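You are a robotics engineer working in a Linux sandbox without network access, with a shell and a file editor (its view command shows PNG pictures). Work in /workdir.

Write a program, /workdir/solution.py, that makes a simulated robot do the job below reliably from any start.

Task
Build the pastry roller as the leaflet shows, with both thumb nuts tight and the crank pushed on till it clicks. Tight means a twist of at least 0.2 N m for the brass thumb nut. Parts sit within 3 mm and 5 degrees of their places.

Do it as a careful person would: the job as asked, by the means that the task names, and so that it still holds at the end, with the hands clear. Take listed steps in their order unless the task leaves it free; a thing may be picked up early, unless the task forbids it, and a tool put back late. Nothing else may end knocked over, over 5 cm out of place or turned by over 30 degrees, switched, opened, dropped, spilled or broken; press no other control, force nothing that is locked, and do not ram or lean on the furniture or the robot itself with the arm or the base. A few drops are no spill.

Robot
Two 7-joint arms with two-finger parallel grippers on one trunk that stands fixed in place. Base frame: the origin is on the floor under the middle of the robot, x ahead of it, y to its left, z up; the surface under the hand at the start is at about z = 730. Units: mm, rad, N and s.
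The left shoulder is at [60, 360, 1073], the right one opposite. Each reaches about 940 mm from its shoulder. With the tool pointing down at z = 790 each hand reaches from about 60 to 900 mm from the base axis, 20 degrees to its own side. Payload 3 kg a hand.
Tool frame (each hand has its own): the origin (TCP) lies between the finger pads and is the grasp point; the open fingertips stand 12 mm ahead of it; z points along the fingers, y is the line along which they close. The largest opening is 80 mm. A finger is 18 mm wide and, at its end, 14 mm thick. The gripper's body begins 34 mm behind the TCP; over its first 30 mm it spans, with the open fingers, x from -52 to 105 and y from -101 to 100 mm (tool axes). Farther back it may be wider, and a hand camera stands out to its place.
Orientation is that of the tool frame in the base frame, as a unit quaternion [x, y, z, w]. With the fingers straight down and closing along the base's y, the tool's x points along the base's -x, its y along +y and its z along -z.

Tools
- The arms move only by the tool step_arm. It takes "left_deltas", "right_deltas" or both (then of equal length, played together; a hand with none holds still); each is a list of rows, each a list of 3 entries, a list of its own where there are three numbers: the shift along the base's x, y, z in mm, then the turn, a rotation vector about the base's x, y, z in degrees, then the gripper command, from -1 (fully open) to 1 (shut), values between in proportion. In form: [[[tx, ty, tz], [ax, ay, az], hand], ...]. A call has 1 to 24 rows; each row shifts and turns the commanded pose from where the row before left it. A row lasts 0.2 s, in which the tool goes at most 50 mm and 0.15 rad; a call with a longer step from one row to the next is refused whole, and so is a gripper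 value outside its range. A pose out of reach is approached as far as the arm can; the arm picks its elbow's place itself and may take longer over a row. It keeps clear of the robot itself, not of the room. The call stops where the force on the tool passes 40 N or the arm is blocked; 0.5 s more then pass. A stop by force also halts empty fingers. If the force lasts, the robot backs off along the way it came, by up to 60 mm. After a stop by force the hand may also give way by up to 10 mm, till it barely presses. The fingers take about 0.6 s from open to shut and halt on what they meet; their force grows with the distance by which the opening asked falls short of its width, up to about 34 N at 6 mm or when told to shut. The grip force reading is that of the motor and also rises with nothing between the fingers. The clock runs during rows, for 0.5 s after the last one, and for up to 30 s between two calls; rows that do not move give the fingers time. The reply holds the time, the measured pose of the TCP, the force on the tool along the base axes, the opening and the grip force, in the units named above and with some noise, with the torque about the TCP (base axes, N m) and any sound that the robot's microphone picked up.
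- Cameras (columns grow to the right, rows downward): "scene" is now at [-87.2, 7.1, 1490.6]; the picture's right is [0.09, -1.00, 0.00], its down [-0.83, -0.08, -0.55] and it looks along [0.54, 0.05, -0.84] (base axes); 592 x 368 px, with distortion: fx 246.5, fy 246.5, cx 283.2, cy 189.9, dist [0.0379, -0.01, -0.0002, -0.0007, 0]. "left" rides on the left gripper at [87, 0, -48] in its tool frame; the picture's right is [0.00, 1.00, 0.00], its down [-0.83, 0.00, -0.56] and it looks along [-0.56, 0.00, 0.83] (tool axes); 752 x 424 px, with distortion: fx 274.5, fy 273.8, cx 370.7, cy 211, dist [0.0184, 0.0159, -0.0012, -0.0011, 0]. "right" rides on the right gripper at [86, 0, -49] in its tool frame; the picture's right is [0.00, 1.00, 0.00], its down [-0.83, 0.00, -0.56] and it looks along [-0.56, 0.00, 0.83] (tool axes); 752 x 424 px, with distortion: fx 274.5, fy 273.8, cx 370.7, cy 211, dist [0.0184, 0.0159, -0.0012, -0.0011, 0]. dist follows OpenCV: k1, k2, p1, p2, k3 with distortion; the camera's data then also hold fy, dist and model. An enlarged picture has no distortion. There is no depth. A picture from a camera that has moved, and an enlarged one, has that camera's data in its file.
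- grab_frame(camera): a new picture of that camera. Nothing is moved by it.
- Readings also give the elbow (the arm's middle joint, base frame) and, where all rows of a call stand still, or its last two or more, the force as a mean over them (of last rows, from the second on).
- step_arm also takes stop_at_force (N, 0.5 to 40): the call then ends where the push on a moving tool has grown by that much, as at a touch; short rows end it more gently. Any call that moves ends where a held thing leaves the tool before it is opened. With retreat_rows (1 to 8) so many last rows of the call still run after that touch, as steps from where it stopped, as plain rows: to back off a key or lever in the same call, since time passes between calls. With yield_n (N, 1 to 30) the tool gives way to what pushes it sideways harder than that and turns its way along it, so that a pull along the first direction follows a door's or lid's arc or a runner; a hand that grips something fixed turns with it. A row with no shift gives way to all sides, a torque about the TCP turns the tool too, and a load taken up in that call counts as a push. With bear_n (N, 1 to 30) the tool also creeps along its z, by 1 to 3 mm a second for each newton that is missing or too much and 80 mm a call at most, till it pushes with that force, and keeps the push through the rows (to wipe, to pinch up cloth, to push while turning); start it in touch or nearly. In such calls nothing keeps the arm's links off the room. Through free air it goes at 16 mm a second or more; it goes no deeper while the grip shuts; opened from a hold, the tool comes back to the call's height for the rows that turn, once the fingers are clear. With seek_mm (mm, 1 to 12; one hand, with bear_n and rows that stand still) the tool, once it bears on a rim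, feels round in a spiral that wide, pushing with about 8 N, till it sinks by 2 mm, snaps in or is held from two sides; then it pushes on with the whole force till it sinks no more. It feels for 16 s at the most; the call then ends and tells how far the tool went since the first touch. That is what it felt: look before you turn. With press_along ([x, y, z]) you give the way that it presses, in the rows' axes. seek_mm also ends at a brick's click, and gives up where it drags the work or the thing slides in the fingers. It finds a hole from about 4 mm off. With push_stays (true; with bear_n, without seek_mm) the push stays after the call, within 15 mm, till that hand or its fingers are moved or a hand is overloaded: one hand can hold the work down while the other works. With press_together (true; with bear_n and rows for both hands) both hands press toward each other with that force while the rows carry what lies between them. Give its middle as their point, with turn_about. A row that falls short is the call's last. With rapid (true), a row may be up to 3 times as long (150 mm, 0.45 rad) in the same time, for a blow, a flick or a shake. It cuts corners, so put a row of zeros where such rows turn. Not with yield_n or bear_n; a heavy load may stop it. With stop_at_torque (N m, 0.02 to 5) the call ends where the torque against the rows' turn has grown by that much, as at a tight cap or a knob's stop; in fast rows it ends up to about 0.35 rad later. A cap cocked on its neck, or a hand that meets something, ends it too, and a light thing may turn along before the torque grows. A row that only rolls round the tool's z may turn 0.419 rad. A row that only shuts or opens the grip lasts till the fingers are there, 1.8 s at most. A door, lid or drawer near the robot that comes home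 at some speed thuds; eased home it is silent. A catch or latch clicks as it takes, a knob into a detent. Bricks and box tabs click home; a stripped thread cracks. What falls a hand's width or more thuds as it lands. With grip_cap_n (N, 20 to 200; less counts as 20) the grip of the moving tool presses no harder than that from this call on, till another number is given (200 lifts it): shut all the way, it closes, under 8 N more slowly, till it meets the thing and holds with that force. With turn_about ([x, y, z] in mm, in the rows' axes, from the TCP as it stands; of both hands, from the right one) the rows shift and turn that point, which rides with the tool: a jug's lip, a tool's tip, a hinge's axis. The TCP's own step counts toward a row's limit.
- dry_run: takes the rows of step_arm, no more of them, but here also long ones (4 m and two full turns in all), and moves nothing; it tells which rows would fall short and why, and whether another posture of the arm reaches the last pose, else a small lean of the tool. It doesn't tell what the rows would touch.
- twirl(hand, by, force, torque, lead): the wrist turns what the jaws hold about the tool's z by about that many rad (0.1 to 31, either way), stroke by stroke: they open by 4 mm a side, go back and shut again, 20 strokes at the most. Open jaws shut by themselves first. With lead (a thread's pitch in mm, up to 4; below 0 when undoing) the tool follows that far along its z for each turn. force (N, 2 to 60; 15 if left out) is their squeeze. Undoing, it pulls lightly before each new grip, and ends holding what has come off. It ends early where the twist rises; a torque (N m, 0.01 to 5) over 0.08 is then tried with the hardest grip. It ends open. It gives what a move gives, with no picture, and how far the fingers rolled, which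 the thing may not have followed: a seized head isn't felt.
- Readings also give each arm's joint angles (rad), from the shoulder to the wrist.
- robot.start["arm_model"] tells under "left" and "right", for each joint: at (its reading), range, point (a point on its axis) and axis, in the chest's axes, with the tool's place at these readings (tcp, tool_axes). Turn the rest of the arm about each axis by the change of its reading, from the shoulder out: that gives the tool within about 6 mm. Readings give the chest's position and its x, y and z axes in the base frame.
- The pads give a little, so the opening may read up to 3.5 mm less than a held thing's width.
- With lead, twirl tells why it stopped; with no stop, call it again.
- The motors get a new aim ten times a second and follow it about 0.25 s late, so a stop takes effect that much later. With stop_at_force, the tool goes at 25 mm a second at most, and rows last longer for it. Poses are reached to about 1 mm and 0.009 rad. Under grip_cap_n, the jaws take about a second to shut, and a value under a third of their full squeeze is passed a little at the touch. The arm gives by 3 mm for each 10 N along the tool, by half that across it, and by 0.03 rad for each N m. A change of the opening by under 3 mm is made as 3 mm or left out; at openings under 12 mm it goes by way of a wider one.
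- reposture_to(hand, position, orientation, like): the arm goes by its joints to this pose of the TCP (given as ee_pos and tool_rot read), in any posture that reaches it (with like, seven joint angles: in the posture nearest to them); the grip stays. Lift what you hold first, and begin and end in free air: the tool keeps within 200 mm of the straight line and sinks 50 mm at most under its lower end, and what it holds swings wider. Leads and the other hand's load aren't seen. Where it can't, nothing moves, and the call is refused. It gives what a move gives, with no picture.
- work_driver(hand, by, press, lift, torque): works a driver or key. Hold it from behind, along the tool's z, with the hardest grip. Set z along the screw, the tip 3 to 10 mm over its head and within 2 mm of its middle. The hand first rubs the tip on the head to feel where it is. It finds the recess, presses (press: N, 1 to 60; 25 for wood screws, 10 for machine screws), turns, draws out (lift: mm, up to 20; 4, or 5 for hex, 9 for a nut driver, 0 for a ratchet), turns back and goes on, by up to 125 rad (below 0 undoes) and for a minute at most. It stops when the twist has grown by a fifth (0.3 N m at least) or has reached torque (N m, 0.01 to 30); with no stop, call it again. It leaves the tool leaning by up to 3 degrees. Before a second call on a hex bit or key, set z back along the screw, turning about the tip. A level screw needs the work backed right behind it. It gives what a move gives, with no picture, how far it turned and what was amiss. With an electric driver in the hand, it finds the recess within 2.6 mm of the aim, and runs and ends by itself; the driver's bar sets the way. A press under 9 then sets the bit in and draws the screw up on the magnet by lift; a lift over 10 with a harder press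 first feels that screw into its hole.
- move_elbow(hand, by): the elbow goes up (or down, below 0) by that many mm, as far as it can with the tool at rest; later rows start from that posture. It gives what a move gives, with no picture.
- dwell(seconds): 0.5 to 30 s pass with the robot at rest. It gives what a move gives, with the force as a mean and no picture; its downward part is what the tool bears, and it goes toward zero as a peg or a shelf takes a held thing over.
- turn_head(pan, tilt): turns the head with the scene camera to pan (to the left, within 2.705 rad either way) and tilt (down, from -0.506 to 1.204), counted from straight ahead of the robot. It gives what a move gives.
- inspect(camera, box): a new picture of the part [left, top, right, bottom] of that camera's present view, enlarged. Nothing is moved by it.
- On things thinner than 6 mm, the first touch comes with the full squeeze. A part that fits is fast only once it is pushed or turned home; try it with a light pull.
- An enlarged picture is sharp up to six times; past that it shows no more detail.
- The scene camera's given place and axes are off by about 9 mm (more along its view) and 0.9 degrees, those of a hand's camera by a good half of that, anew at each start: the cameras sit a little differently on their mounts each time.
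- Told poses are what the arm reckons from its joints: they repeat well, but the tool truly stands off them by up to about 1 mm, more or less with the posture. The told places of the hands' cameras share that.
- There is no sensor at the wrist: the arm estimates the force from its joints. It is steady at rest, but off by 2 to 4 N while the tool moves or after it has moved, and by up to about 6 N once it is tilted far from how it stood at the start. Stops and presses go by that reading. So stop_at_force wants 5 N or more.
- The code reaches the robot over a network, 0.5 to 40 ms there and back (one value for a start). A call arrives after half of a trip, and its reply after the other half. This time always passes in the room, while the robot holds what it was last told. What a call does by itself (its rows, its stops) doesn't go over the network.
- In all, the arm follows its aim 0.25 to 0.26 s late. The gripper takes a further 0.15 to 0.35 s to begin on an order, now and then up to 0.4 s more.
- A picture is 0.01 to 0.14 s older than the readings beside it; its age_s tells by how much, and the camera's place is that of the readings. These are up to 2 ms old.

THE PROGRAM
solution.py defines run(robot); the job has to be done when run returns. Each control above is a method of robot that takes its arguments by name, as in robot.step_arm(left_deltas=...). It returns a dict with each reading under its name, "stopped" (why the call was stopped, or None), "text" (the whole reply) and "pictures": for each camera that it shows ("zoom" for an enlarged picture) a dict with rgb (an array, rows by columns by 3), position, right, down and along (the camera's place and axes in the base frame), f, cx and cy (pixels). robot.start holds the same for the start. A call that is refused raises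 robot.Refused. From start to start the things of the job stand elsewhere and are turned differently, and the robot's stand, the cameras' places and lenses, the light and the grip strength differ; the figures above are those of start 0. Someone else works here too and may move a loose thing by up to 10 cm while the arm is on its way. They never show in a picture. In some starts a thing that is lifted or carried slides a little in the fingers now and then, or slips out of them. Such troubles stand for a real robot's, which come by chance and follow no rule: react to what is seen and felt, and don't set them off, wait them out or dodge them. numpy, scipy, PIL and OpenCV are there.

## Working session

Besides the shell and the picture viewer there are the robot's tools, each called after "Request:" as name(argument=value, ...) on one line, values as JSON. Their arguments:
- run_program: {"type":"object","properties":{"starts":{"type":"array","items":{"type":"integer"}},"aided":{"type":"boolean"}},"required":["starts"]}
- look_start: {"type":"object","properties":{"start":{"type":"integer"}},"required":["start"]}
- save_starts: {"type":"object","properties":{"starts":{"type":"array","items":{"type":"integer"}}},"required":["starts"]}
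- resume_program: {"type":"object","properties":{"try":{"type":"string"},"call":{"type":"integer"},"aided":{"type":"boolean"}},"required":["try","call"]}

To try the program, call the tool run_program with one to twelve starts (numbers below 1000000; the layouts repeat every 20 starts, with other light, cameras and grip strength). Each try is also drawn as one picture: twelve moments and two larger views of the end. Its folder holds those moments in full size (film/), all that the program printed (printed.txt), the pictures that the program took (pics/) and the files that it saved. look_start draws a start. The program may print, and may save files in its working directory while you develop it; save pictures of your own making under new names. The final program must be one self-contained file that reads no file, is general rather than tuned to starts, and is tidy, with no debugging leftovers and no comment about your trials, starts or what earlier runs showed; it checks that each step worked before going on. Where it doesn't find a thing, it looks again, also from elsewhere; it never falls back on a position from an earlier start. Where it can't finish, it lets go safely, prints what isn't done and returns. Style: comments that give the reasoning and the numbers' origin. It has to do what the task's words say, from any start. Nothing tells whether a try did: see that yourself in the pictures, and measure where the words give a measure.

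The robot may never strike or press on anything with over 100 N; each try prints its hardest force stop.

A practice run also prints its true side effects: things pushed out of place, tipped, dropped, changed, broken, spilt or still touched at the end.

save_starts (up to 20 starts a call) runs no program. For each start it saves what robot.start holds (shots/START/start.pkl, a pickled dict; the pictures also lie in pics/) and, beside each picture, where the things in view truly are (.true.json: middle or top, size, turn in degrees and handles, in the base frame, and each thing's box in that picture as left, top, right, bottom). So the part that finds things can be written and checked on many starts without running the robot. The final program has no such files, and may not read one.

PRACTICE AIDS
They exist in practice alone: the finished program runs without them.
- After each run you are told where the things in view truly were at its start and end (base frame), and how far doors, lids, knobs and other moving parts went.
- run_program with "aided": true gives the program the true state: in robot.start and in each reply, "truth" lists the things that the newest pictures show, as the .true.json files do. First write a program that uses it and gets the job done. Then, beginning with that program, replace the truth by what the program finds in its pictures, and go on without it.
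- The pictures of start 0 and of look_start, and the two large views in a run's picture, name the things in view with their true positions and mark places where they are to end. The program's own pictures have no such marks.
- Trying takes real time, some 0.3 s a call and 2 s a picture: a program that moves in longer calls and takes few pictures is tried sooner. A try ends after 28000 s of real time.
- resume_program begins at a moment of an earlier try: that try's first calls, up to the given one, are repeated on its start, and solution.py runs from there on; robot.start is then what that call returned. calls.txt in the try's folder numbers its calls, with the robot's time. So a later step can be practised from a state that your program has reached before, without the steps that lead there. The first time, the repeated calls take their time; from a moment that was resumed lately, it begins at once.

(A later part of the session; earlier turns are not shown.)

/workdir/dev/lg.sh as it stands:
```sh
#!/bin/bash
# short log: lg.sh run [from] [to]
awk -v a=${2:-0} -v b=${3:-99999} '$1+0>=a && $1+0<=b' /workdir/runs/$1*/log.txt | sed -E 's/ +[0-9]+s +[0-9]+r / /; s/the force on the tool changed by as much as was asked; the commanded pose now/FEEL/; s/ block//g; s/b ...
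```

Request:
run_program(starts=[212,213,214,215,216,217,218,219], aided=true)

```text
start 212: the program ran to its end; ended at 585 s after 352 calls; force stops 0; side effects: none; picture: runs/032_start212/film.png
truly, at the start (base frame, mm): bronze seat block middle [456.0, -246.0, 752.0], turned -101.0 degrees; bronze seat block middle [287.0, -116.0, 752.0], turned 82.0 degrees; white spacer block middle [513.0, -409.0, 751.0], turned 88.0 degrees; white spacer block middle [266.0, -50.0, 759.0], turned -164.0 degrees; black cover block middle [361.0, -161.0, 751.0], turned 111.0 degrees; black cover block middle [204.0, -121.0, 739.0], turned 173.0 degrees; wooden roller middle [511.0, 312.0, 758.0], turned 180.0 degrees; steel drive roller middle [421.0, 301.0, 758.0], turned 180.0 degrees; red top plate middle [253.0, 223.0, 750.0], turned -101.0 degrees; brass thumb nut middle [241.0, -227.0, 748.0], turned 170.0 degrees; brass thumb nut middle [530.0, -36.0, 748.0], turned -135.0 degrees; roller crank middle [321.0, -291.0, 749.0], turned 0.0 degrees; roller leaflet middle [714.0, 22.0, 863.0], turned -93.0 degrees; roller base middle [425.0, 57.0, 806.0], turned -90.0 degrees; green prep board middle [395.0, 37.0, 737.0], turned -90.0 degrees
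truly, at the end (base frame, mm): bronze seat block middle [424.0, 127.0, 768.0], turned 89.0 degrees; bronze seat block middle [426.0, -13.0, 768.0], turned 90.0 degrees; white spacer block middle [513.0, -409.0, 751.0], turned 88.0 degrees; white spacer block middle [266.0, -50.0, 759.0], turned -164.0 degrees; black cover block middle [361.0, -161.0, 751.0], turned 111.0 degrees; black cover block middle [204.0, -121.0, 739.0], turned 173.0 degrees; wooden roller middle [462.0, 214.0, 759.0], turned -1.0 degrees; steel drive roller middle [420.0, 301.0, 758.0], turned 179.0 degrees; red top plate middle [253.0, 223.0, 750.0], turned -101.0 degrees; brass thumb nut middle [241.0, -227.0, 748.0], turned 170.0 degrees; brass thumb nut middle [530.0, -36.0, 748.0], turned -135.0 degrees; roller crank middle [321.0, -291.0, 749.0], turned 0.0 degrees
Trying again: the bronze seat block has slipped out.
Trying again: the right camera can't get there.
Trying again: the wooden roller was dropped.
Trying again: no hand can get at the wooden roller.
Trying again: no hand can get at the wooden roller.
Trying again: no hand can get at the wooden roller.
Trying again: no hand can get at the wooden roller.
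Trying again: no hand can get at the wooden roller.
Trying again: no hand can get at the wooden roller.
Trying again: no hand can get at the wooden roller.
Trying again: no hand can get at the wooden roller.
Trying again: no hand can get at the wooden roller.
Trying again: no hand can get at the wooden roller.
Trying again: no hand can get at the wooden roller.
Trying again: no hand can get at the wooden roller.
Trying again: no hand can get at the wooden roller.
Trying again: no hand can get at the wooden roller.
Trying again: no hand can get at the wooden roller.
Trying again: no hand can get at the wooden roller.
Trying again: no hand can get at the wooden roller.
Trying again: no hand can get at the wooden roller.
Trying again: no hand can get at the wooden roller.
Trying again: no hand can get at the wooden roller.
Trying again: no hand can get at the wooden roller.
Trying again: no hand can get at the wooden roller.
Trying again: no hand can get at the wooden roller.
Trying again: no hand can get at the wooden roller.
Not done: wooden roller, left white spacer block, right white spacer block, steel roller, left black cover block, right black cover block, top plate, left thumb nut, right thumb nut, crank.

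start 213: the program ran to its end; ended at 2026 s after 1089 calls; force stops 0; side effects: none; picture: runs/032_start213/film.png
truly, at the start (base frame, mm): bronze seat block middle [476.0, -141.0, 752.0], turned 142.0 degrees; bronze seat block middle [595.0, -141.0, 752.0], turned 177.0 degrees; white spacer block middle [609.0, -15.0, 759.0], turned 173.0 degrees; white spacer block middle [386.0, -125.0, 759.0], turned 79.0 degrees; black cover block middle [659.0, -328.0, 751.0], turned 58.0 degrees; black cover block middle [659.0, -424.0, 749.0], turned -140.0 degrees; wooden roller middle [611.0, 262.0, 758.0], turned -180.0 degrees; steel drive roller middle [521.0, 251.0, 758.0], turned 180.0 degrees; red top plate middle [358.0, 45.0, 750.0], turned 79.0 degrees; brass thumb nut middle [605.0, -247.0, 748.0], turned -167.0 degrees; brass thumb nut middle [501.0, -255.0, 748.0], turned 90.0 degrees; roller crank middle [422.0, -341.0, 749.0], turned 0.0 degrees; roller leaflet middle [811.0, 37.0, 863.0], turned -95.0 degrees; roller base middle [525.0, 7.0, 806.0], turned -90.0 degrees; green prep board middle [495.0, -13.0, 737.0], turned -90.0 degrees
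truly, at the end (base frame, mm): bronze seat block middle [525.0, 77.0, 768.0], turned -90.0 degrees; bronze seat block middle [537.0, -75.0, 768.0], turned -114.0 degrees; white spacer block middle [609.0, -15.0, 759.0], turned 173.0 degrees; white spacer block middle [386.0, -125.0, 759.0], turned 79.0 degrees; black cover block middle [659.0, -328.0, 751.0], turned 58.0 degrees; black cover block middle [659.0, -424.0, 749.0], turned -140.0 degrees; wooden roller middle [611.0, 262.0, 758.0], turned -180.0 degrees; steel drive roller middle [521.0, 251.0, 758.0], turned 180.0 degrees; red top plate middle [358.0, 45.0, 750.0], turned 79.0 degrees; brass thumb nut middle [605.0, -247.0, 748.0], turned -167.0 degrees; brass thumb nut middle [501.0, -255.0, 748.0], turned 90.0 degrees; roller crank middle [421.0, -341.0, 749.0], turned 0.0 degrees
Trying again: the bronze seat block was dropped.
Trying again: the bronze seat block isn't seen clearly where it was.
Trying again: the right camera can't get there.
Trying again: no bronze seat block was found.
Trying again: the right camera can't get there.
Trying again: no bronze seat block was found.
Trying again: the right camera can't get there.
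Trying again: no bronze seat block was found.
Trying again: the right camera can't get there.
Trying again: no bronze seat block was found.
Trying again: the right camera can't get there.
Trying again: no bronze seat block was found.
Trying again: the right camera can't get there.
Trying again: no bronze seat block was found.
Trying again: the right camera can't get there.
Trying again: no bronze seat block was found.
Trying again: the right camera can't get there.
Trying again: no bronze seat block was found.
Trying again: the right camera can't get there.
Trying again: no bronze seat block was found.
Trying again: the right camera can't get there.
Trying again: no bronze seat block was found.
Trying again: the right camera can't get there.
Trying again: no bronze seat block was found.
Trying again: the right camera can't get there.
Trying again: no bronze seat block was found.
Trying again: the right camera can't get there.
Trying again: no bronze seat block was found.
Trying again: the right camera can't get there.
Trying again: no bronze seat block was found.
Trying again: the right camera can't get there.
Trying again: no bronze seat block was found.
Trying again: the right camera can't get there.
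Trying again: no bronze seat block was found.
Trying again: the right camera can't get there.
Trying again: no bronze seat block was found.
Trying again: the right camera can't get there.
Trying again: no bronze seat block was found.
Trying again: the right camera can't get there.
Trying again: no bronze seat block was found.
Trying again: the right camera can't get there.
Trying again: no bronze seat block was found.
Trying again: the right camera can't get there.
Trying again: no bronze seat block was found.
Trying again: the right camera can't get there.
Trying again: no bronze seat block was found.
Not done: right bronze seat block, wooden roller, left white spacer block, right white spacer block, steel roller, left black cover block, right black cover block, top plate, left thumb nut, right thumb nut, crank.

start 214: the program ran to its end; ended at 748 s after 437 calls; force stops 0; side effects: roller low0 was dropped, not set down; roller idle was dropped, not set down; roller low1 was dropped, not set down; picture: runs/032_start214/film.png
truly, at the start (base frame, mm): bronze seat block middle [286.0, -130.0, 752.0], turned -54.0 degrees; bronze seat block middle [473.0, -205.0, 752.0], turned 14.0 degrees; white spacer block middle [452.0, -461.0, 759.0], turned -81.0 degrees; white spacer block middle [220.0, -195.0, 757.0], turned 119.0 degrees; black cover block middle [302.0, -284.0, 751.0], turned -151.0 degrees; black cover block middle [523.0, -154.0, 751.0], turned -28.0 degrees; wooden roller middle [511.0, 212.0, 758.0], turned -180.0 degrees; steel drive roller middle [421.0, 201.0, 758.0], turned 180.0 degrees; red top plate middle [269.0, 37.0, 750.0], turned 81.0 degrees; brass thumb nut middle [478.0, -386.0, 748.0], turned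 46.0 degrees; brass thumb nut middle [415.0, -299.0, 748.0], turned -159.0 degrees; roller crank middle [322.0, -391.0, 749.0], turned 0.0 degrees; roller base middle [425.0, -43.0, 806.0], turned -90.0 degrees; green prep board middle [395.0, -63.0, 737.0], turned -90.0 degrees; roller leaflet middle [686.0, -144.0, 863.0], turned -88.0 degrees
truly, at the end (base frame, mm): bronze seat block middle [425.0, -113.0, 768.0], turned 90.0 degrees; bronze seat block middle [425.0, 27.0, 768.0], turned 90.0 degrees; white spacer block middle [452.0, -461.0, 759.0], turned -81.0 degrees; white spacer block middle [220.0, -195.0, 757.0], turned 119.0 degrees; black cover block middle [302.0, -284.0, 751.0], turned -151.0 degrees; black cover block middle [523.0, -154.0, 751.0], turned -28.0 degrees; wooden roller middle [462.0, 130.0, 759.0], turned 1.0 degrees; steel drive roller middle [421.0, 202.0, 758.0], turned 180.0 degrees; red top plate middle [269.0, 37.0, 750.0], turned 81.0 degrees; brass thumb nut middle [478.0, -386.0, 748.0], turned 46.0 degrees; brass thumb nut middle [415.0, -299.0, 748.0], turned -159.0 degrees; roller crank middle [322.0, -391.0, 749.0], turned 0.0 degrees
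Trying again: the bronze seat block was dropped.
Trying again: the bronze seat block was dropped.
Trying again: the wooden roller was dropped.
Trying again: no hand can get at the wooden roller.
Trying again: no hand can get at the wooden roller.
Trying again: no hand can get at the wooden roller.
Trying again: no hand can get at the wooden roller.
Trying again: no hand can get at the wooden roller.
Trying again: no hand can get at the wooden roller.
Trying again: no hand can get at the wooden roller.
Trying again: no hand can get at the wooden roller.
Trying again: no hand can get at the wooden roller.
Trying again: no hand can get at the wooden roller.
Trying again: no hand can get at the wooden roller.
Trying again: no hand can get at the wooden roller.
Trying again: no hand can get at the wooden roller.
Trying again: no hand can get at the wooden roller.
Trying again: no hand can get at the wooden roller.
Trying again: no hand can get at the wooden roller.
Trying again: no hand can get at the wooden roller.
Trying again: no hand can get at the wooden roller.
Trying again: no hand can get at the wooden roller.
Trying again: no hand can get at the wooden roller.
Trying again: no hand can get at the wooden roller.
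Trying again: no hand can get at the wooden roller.
Trying again: no hand can get at the wooden roller.
Trying again: no hand can get at the wooden roller.
Not done: wooden roller, left white spacer block, right white spacer block, steel roller, left black cover block, right black cover block, top plate, left thumb nut, right thumb nut, crank.

start 215: the program ran to its end; ended at 712 s after 430 calls; force stops 0; side effects: none; picture: runs/032_start215/film.png
truly, at the start (base frame, mm): bronze seat block middle [627.0, 86.0, 752.0], turned 50.0 degrees; bronze seat block middle [369.0, -483.0, 744.0], turned 68.0 degrees; white spacer block middle [428.0, 23.0, 759.0], turned -22.0 degrees; white spacer block middle [625.0, -249.0, 759.0], turned -63.0 degrees; black cover block middle [352.0, -56.0, 751.0], turned 27.0 degrees; black cover block middle [568.0, -255.0, 751.0], turned 168.0 degrees; wooden roller middle [611.0, 212.0, 758.0], turned 180.0 degrees; steel drive roller middle [521.0, 201.0, 758.0], turned 180.0 degrees; red top plate middle [403.0, 160.0, 750.0], turned 46.0 degrees; brass thumb nut middle [559.0, -400.0, 748.0], turned -105.0 degrees; brass thumb nut middle [432.0, -83.0, 748.0], turned 145.0 degrees; roller crank middle [421.0, -391.0, 749.0], turned 0.0 degrees; roller base middle [525.0, -43.0, 806.0], turned -90.0 degrees; green prep board middle [495.0, -63.0, 737.0], turned -90.0 degrees; roller leaflet middle [818.0, -62.0, 863.0], turned -98.0 degrees
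truly, at the end (base frame, mm): bronze seat block middle [526.0, 27.0, 768.0], turned 90.0 degrees; bronze seat block middle [525.0, -113.0, 768.0], turned 89.0 degrees; white spacer block middle [393.0, 35.0, 747.0], turned 29.0 degrees; white spacer block middle [625.0, -249.0, 759.0], turned -63.0 degrees; black cover block middle [352.0, -56.0, 751.0], turned 27.0 degrees; black cover block middle [568.0, -255.0, 751.0], turned 168.0 degrees; wooden roller middle [439.0, -16.0, 758.0], turned 3.0 degrees; steel drive roller middle [521.0, 201.0, 758.0], turned 180.0 degrees; red top plate middle [403.0, 160.0, 750.0], turned 46.0 degrees; brass thumb nut middle [559.0, -400.0, 748.0], turned -105.0 degrees; brass thumb nut middle [424.0, -89.0, 749.0], turned 159.0 degrees; roller crank middle [421.0, -391.0, 749.0], turned 0.0 degrees
Trying again: the bronze seat block was dropped.
Trying again: the bronze seat block doesn't lie as it did.
Trying again: the wooden roller was dropped.
Trying again: no hand can get at the wooden roller.
Trying again: no hand can get at the wooden roller.
Trying again: no hand can get at the wooden roller.
Trying again: no hand can get at the wooden roller.
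Trying again: no hand can get at the wooden roller.
Trying again: no hand can get at the wooden roller.
Trying again: no hand can get at the wooden roller.
Trying again: no hand can get at the wooden roller.
Trying again: no hand can get at the wooden roller.
Trying again: no hand can get at the wooden roller.
Trying again: no hand can get at the wooden roller.
Trying again: no hand can get at the wooden roller.
Trying again: no hand can get at the wooden roller.
Trying again: no hand can get at the wooden roller.
Trying again: no hand can get at the wooden roller.
Trying again: no hand can get at the wooden roller.
Trying again: no hand can get at the wooden roller.
Trying again: no hand can get at the wooden roller.
Trying again: no hand can get at the wooden roller.
Trying again: no hand can get at the wooden roller.
Trying again: no hand can get at the wooden roller.
Trying again: no hand can get at the wooden roller.
Trying again: no hand can get at the wooden roller.
Trying again: no hand can get at the wooden roller.
Not done: wooden roller, left white spacer block, right white spacer block, steel roller, left black cover block, right black cover block, top plate, left thumb nut, right thumb nut, crank.

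start 216: the program ran to its end; ended at 1740 s after 1001 calls; force stops 0; side effects: none; picture: runs/032_start216/film.png
truly, at the start (base frame, mm): bronze seat block middle [587.0, -446.0, 744.0], turned 172.0 degrees; bronze seat block middle [314.0, -141.0, 752.0], turned -157.0 degrees; white spacer block middle [261.0, -286.0, 756.0], turned 48.0 degrees; white spacer block middle [353.0, -437.0, 755.0], turned -166.0 degrees; black cover block middle [375.0, 84.0, 751.0], turned -37.0 degrees; black cover block middle [484.0, -139.0, 751.0], turned -169.0 degrees; wooden roller middle [561.0, 262.0, 758.0], turned 180.0 degrees; steel drive roller middle [471.0, 251.0, 758.0], turned 180.0 degrees; red top plate middle [349.0, 193.0, 750.0], turned 28.0 degrees; brass thumb nut middle [546.0, -276.0, 748.0], turned 32.0 degrees; brass thumb nut middle [415.0, -262.0, 748.0], turned 113.0 degrees; roller crank middle [371.0, -341.0, 749.0], turned 0.0 degrees; roller leaflet middle [760.0, 16.0, 863.0], turned -89.0 degrees; roller base middle [475.0, 7.0, 806.0], turned -90.0 degrees; green prep board middle [445.0, -13.0, 737.0], turned -90.0 degrees
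truly, at the end (base frame, mm): bronze seat block middle [475.0, 76.0, 768.0], turned -90.0 degrees; bronze seat block middle [475.0, -63.0, 768.0], turned -89.0 degrees; white spacer block middle [261.0, -286.0, 756.0], turned 48.0 degrees; white spacer block middle [352.0, -437.0, 755.0], turned -166.0 degrees; black cover block middle [375.0, 84.0, 751.0], turned -37.0 degrees; black cover block middle [484.0, -139.0, 751.0], turned -169.0 degrees; wooden roller middle [185.0, 82.0, 66.0], turned 21.0 degrees; steel drive roller middle [471.0, 251.0, 758.0], turned 180.0 degrees; red top plate middle [349.0, 193.0, 750.0], turned 28.0 degrees; brass thumb nut middle [546.0, -276.0, 748.0], turned 32.0 degrees; brass thumb nut middle [415.0, -262.0, 748.0], turned 113.0 degrees; roller crank middle [371.0, -341.0, 749.0], turned 0.0 degrees
Trying again: the wooden roller was dropped.
Trying again: no wooden roller was found.
Trying again: no wooden roller was found.
Trying again: no wooden roller was found.
Trying again: no wooden roller was found.
Trying again: no wooden roller was found.
Trying again: no wooden roller was found.
Trying again: no wooden roller was found.
Trying again: no wooden roller was found.
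Trying again: no wooden roller was found.
Trying again: no wooden roller was found.
Trying again: no wooden roller was found.
Trying again: no wooden roller was found.
Trying again: no wooden roller was found.
Trying again: no wooden roller was found.
Trying again: no wooden roller was found.
Trying again: no wooden roller was found.
Trying again: no wooden roller was found.
Trying again: no wooden roller was found.
Trying again: no wooden roller was found.
Trying again: no wooden roller was found.
Trying again: no wooden roller was found.
Trying again: no wooden roller was found.
Trying again: no wooden roller was found.
Trying again: no wooden roller was found.
Not done: wooden roller, left white spacer block, right white spacer block, steel roller, left black cover block, right black cover block, top plate, left thumb nut, right thumb nut, crank.

start 217: the program ran to its end; ended at 2270 s after 1292 calls; force stops 0; side effects: roller low0 was dropped, not set down; roller drive was dropped, not set down; roller idle was dropped, not set down; picture: runs/032_start217/film.png
truly, at the start (base frame, mm): bronze seat block middle [234.0, -308.0, 752.0], turned -27.0 degrees; bronze seat block middle [513.0, -168.0, 752.0], turned 106.0 degrees; white spacer block middle [383.0, -480.0, 756.0], turned -48.0 degrees; white spacer block middle [522.0, -81.0, 759.0], turned 180.0 degrees; black cover block middle [506.0, -253.0, 751.0], turned 73.0 degrees; black cover block middle [429.0, -184.0, 751.0], turned 5.0 degrees; wooden roller middle [511.0, 212.0, 758.0], turned 180.0 degrees; steel drive roller middle [421.0, 201.0, 758.0], turned 180.0 degrees; red top plate middle [299.0, 253.0, 750.0], turned 165.0 degrees; brass thumb nut middle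 [346.0, -261.0, 748.0], turned -85.0 degrees; brass thumb nut middle [559.0, -356.0, 748.0], turned -66.0 degrees; roller crank middle [321.0, -391.0, 749.0], turned 0.0 degrees; roller leaflet middle [721.0, -20.0, 863.0], turned -80.0 degrees; roller base middle [425.0, -43.0, 806.0], turned -90.0 degrees; green prep board middle [395.0, -63.0, 737.0], turned -90.0 degrees
truly, at the end (base frame, mm): bronze seat block middle [425.0, -113.0, 768.0], turned -90.0 degrees; bronze seat block middle [426.0, 26.0, 768.0], turned 90.0 degrees; white spacer block middle [426.0, -113.0, 803.0], turned -90.0 degrees; white spacer block middle [424.0, 26.0, 803.0], turned 90.0 degrees; black cover block middle [506.0, -253.0, 751.0], turned 73.0 degrees; black cover block middle [429.0, -184.0, 751.0], turned 5.0 degrees; wooden roller middle [425.0, -43.0, 782.0], turned -180.0 degrees; steel drive roller middle [413.0, 104.0, 788.0], turned -108.0 degrees; red top plate middle [299.0, 253.0, 750.0], turned 165.0 degrees; brass thumb nut middle [346.0, -261.0, 748.0], turned -85.0 degrees; brass thumb nut middle [559.0, -356.0, 748.0], turned -66.0 degrees; roller crank middle [321.0, -391.0, 749.0], turned 0.0 degrees
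Trying again: the right camera can't get there.
Trying again: the left camera can't get there.
Trying again: the bronze seat block was dropped.
Trying again: the right camera can't get there.
Trying again: the wooden roller was dropped.
Trying again: the white spacer block isn't seen clearly where it was.
Trying again: the white spacer block was dropped.
Trying again: the steel roller was dropped.
Trying again: no steel roller was found.
Trying again: no steel roller was found.
Trying again: no steel roller was found.
Trying again: no steel roller was found.
Trying again: no steel roller was found.
Trying again: no steel roller was found.
Trying again: no steel roller was found.
Trying again: no steel roller was found.
Trying again: no steel roller was found.
Trying again: no steel roller was found.
Trying again: no steel roller was found.
Trying again: no steel roller was found.
Trying again: no steel roller was found.
Trying again: no steel roller was found.
Trying again: no steel roller was found.
Trying again: no steel roller was found.
Trying again: no steel roller was found.
Trying again: no steel roller was found.
Trying again: no steel roller was found.
Trying again: no steel roller was found.
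Trying again: no steel roller was found.
Trying again: no steel roller was found.
Trying again: no steel roller was found.
Trying again: no steel roller was found.
Not done: steel roller, left black cover block, right black cover block, top plate, left thumb nut, right thumb nut, crank.

start 218: the program ran to its end; ended at 1855 s after 998 calls; force stops 0; side effects: roller idle on the floor; picture: runs/032_start218/film.png
truly, at the start (base frame, mm): bronze seat block middle [316.0, 67.0, 752.0], turned 82.0 degrees; bronze seat block middle [627.0, -237.0, 750.0], turned 103.0 degrees; white spacer block middle [569.0, -223.0, 759.0], turned 1.0 degrees; white spacer block middle [389.0, -56.0, 759.0], turned 10.0 degrees; black cover block middle [283.0, -270.0, 751.0], turned 156.0 degrees; black cover block middle [589.0, -103.0, 751.0], turned 71.0 degrees; wooden roller middle [561.0, 312.0, 758.0], turned -180.0 degrees; steel drive roller middle [471.0, 301.0, 758.0], turned 180.0 degrees; red top plate middle [367.0, 380.0, 750.0], turned 108.0 degrees; brass thumb nut middle [634.0, -342.0, 743.0], turned -92.0 degrees; brass thumb nut middle [437.0, -337.0, 748.0], turned 95.0 degrees; roller crank middle [372.0, -291.0, 749.0], turned 0.0 degrees; roller base middle [475.0, 57.0, 806.0], turned -90.0 degrees; green prep board middle [445.0, 37.0, 737.0], turned -90.0 degrees; roller leaflet middle [749.0, 86.0, 863.0], turned -93.0 degrees
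truly, at the end (base frame, mm): bronze seat block middle [475.0, -14.0, 768.0], turned 90.0 degrees; bronze seat block middle [475.0, 127.0, 768.0], turned -90.0 degrees; white spacer block middle [569.0, -223.0, 759.0], turned 1.0 degrees; white spacer block middle [389.0, -56.0, 759.0], turned 10.0 degrees; black cover block middle [283.0, -270.0, 751.0], turned 156.0 degrees; black cover block middle [589.0, -103.0, 751.0], turned 71.0 degrees; wooden roller middle [555.0, 611.0, 20.0], turned 67.0 degrees; steel drive roller middle [471.0, 301.0, 758.0], turned 180.0 degrees; red top plate middle [367.0, 380.0, 750.0], turned 108.0 degrees; brass thumb nut middle [634.0, -342.0, 743.0], turned -92.0 degrees; brass thumb nut middle [437.0, -337.0, 748.0], turned 95.0 degrees; roller crank middle [372.0, -291.0, 749.0], turned 0.0 degrees
Trying again: the wooden roller was dropped.
Trying again: no wooden roller was found.
Trying again: no wooden roller was found.
Trying again: no wooden roller was found.
Trying again: no wooden roller was found.
Trying again: no wooden roller was found.
Trying again: no wooden roller was found.
Trying again: no wooden roller was found.
Trying again: no wooden roller was found.
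Trying again: no wooden roller was found.
Trying again: no wooden roller was found.
Trying again: no wooden roller was found.
Trying again: no wooden roller was found.
Trying again: no wooden roller was found.
Trying again: no wooden roller was found.
Trying again: no wooden roller was found.
Trying again: no wooden roller was found.
Trying again: no wooden roller was found.
Trying again: no wooden roller was found.
Trying again: no wooden roller was found.
Trying again: no wooden roller was found.
Trying again: no wooden roller was found.
Trying again: no wooden roller was found.
Trying again: no wooden roller was found.
Trying again: no wooden roller was found.
Not done: wooden roller, left white spacer block, right white spacer block, steel roller, left black cover block, right black cover block, top plate, left thumb nut, right thumb nut, crank.

start 219: the program ran to its end; ended at 2300 s after 1206 calls; force stops 0; side effects: none; picture: runs/032_start219/film.png
truly, at the start (base frame, mm): bronze seat block middle [482.0, -76.0, 752.0], turned -139.0 degrees; bronze seat block middle [526.0, -446.0, 739.0], turned -66.0 degrees; white spacer block middle [412.0, -263.0, 756.0], turned -135.0 degrees; white spacer block middle [722.0, -391.0, 759.0], turned -79.0 degrees; black cover block middle [432.0, -158.0, 751.0], turned 18.0 degrees; black cover block middle [726.0, -196.0, 751.0], turned -118.0 degrees; wooden roller middle [711.0, 262.0, 758.0], turned 180.0 degrees; steel drive roller middle [621.0, 251.0, 758.0], turned 180.0 degrees; red top plate middle [422.0, 264.0, 750.0], turned 93.0 degrees; brass thumb nut middle [561.0, -143.0, 748.0], turned 144.0 degrees; brass thumb nut middle [600.0, -344.0, 748.0], turned -26.0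 degrees; roller crank middle [521.0, -341.0, 749.0], turned 0.0 degrees; roller base middle [625.0, 7.0, 806.0], turned -90.0 degrees; green prep board middle [595.0, -13.0, 737.0], turned -90.0 degrees; roller leaflet middle [899.0, 14.0, 863.0], turned -87.0 degrees
truly, at the end (base frame, mm): bronze seat block middle [599.0, -15.0, 768.0], turned 39.0 degrees; bronze seat block middle [625.0, 77.0, 768.0], turned -90.0 degrees; white spacer block middle [412.0, -263.0, 756.0], turned -135.0 degrees; white spacer block middle [722.0, -391.0, 759.0], turned -79.0 degrees; black cover block middle [432.0, -158.0, 751.0], turned 18.0 degrees; black cover block middle [726.0, -196.0, 751.0], turned -118.0 degrees; wooden roller middle [711.0, 262.0, 758.0], turned 180.0 degrees; steel drive roller middle [621.0, 251.0, 758.0], turned 180.0 degrees; red top plate middle [422.0, 264.0, 750.0], turned 93.0 degrees; brass thumb nut middle [561.0, -143.0, 748.0], turned 144.0 degrees; brass thumb nut middle [600.0, -344.0, 748.0], turned -26.0 degrees; roller crank middle [521.0, -341.0, 749.0], turned 0.0 degrees
Trying again: the bronze seat block was dropped.
Trying again: the right camera can't get there.
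Trying again: no bronze seat block was found.
Trying again: no bronze seat block was found.
Trying again: no bronze seat block was found.
Trying again: no bronze seat block was found.
Trying again: no bronze seat block was found.
Trying again: no bronze seat block was found.
Trying again: no bronze seat block was found.
Trying again: no bronze seat block was found.
Trying again: no bronze seat block was found.
Trying again: no bronze seat block was found.
Trying again: no bronze seat block was found.
Trying again: no bronze seat block was found.
Trying again: no bronze seat block was found.
Trying again: no bronze seat block was found.
Trying again: no bronze seat block was found.
Trying again: no bronze seat block was found.
Trying again: no bronze seat block was found.
Trying again: no bronze seat block was found.
Trying again: no bronze seat block was found.
Trying again: no bronze seat block was found.
Trying again: no bronze seat block was found.
Not done: right bronze seat block, wooden roller, left white spacer block, right white spacer block, steel roller, left black cover block, right black cover block, top plate, left thumb nut, right thumb nut, crank.
```

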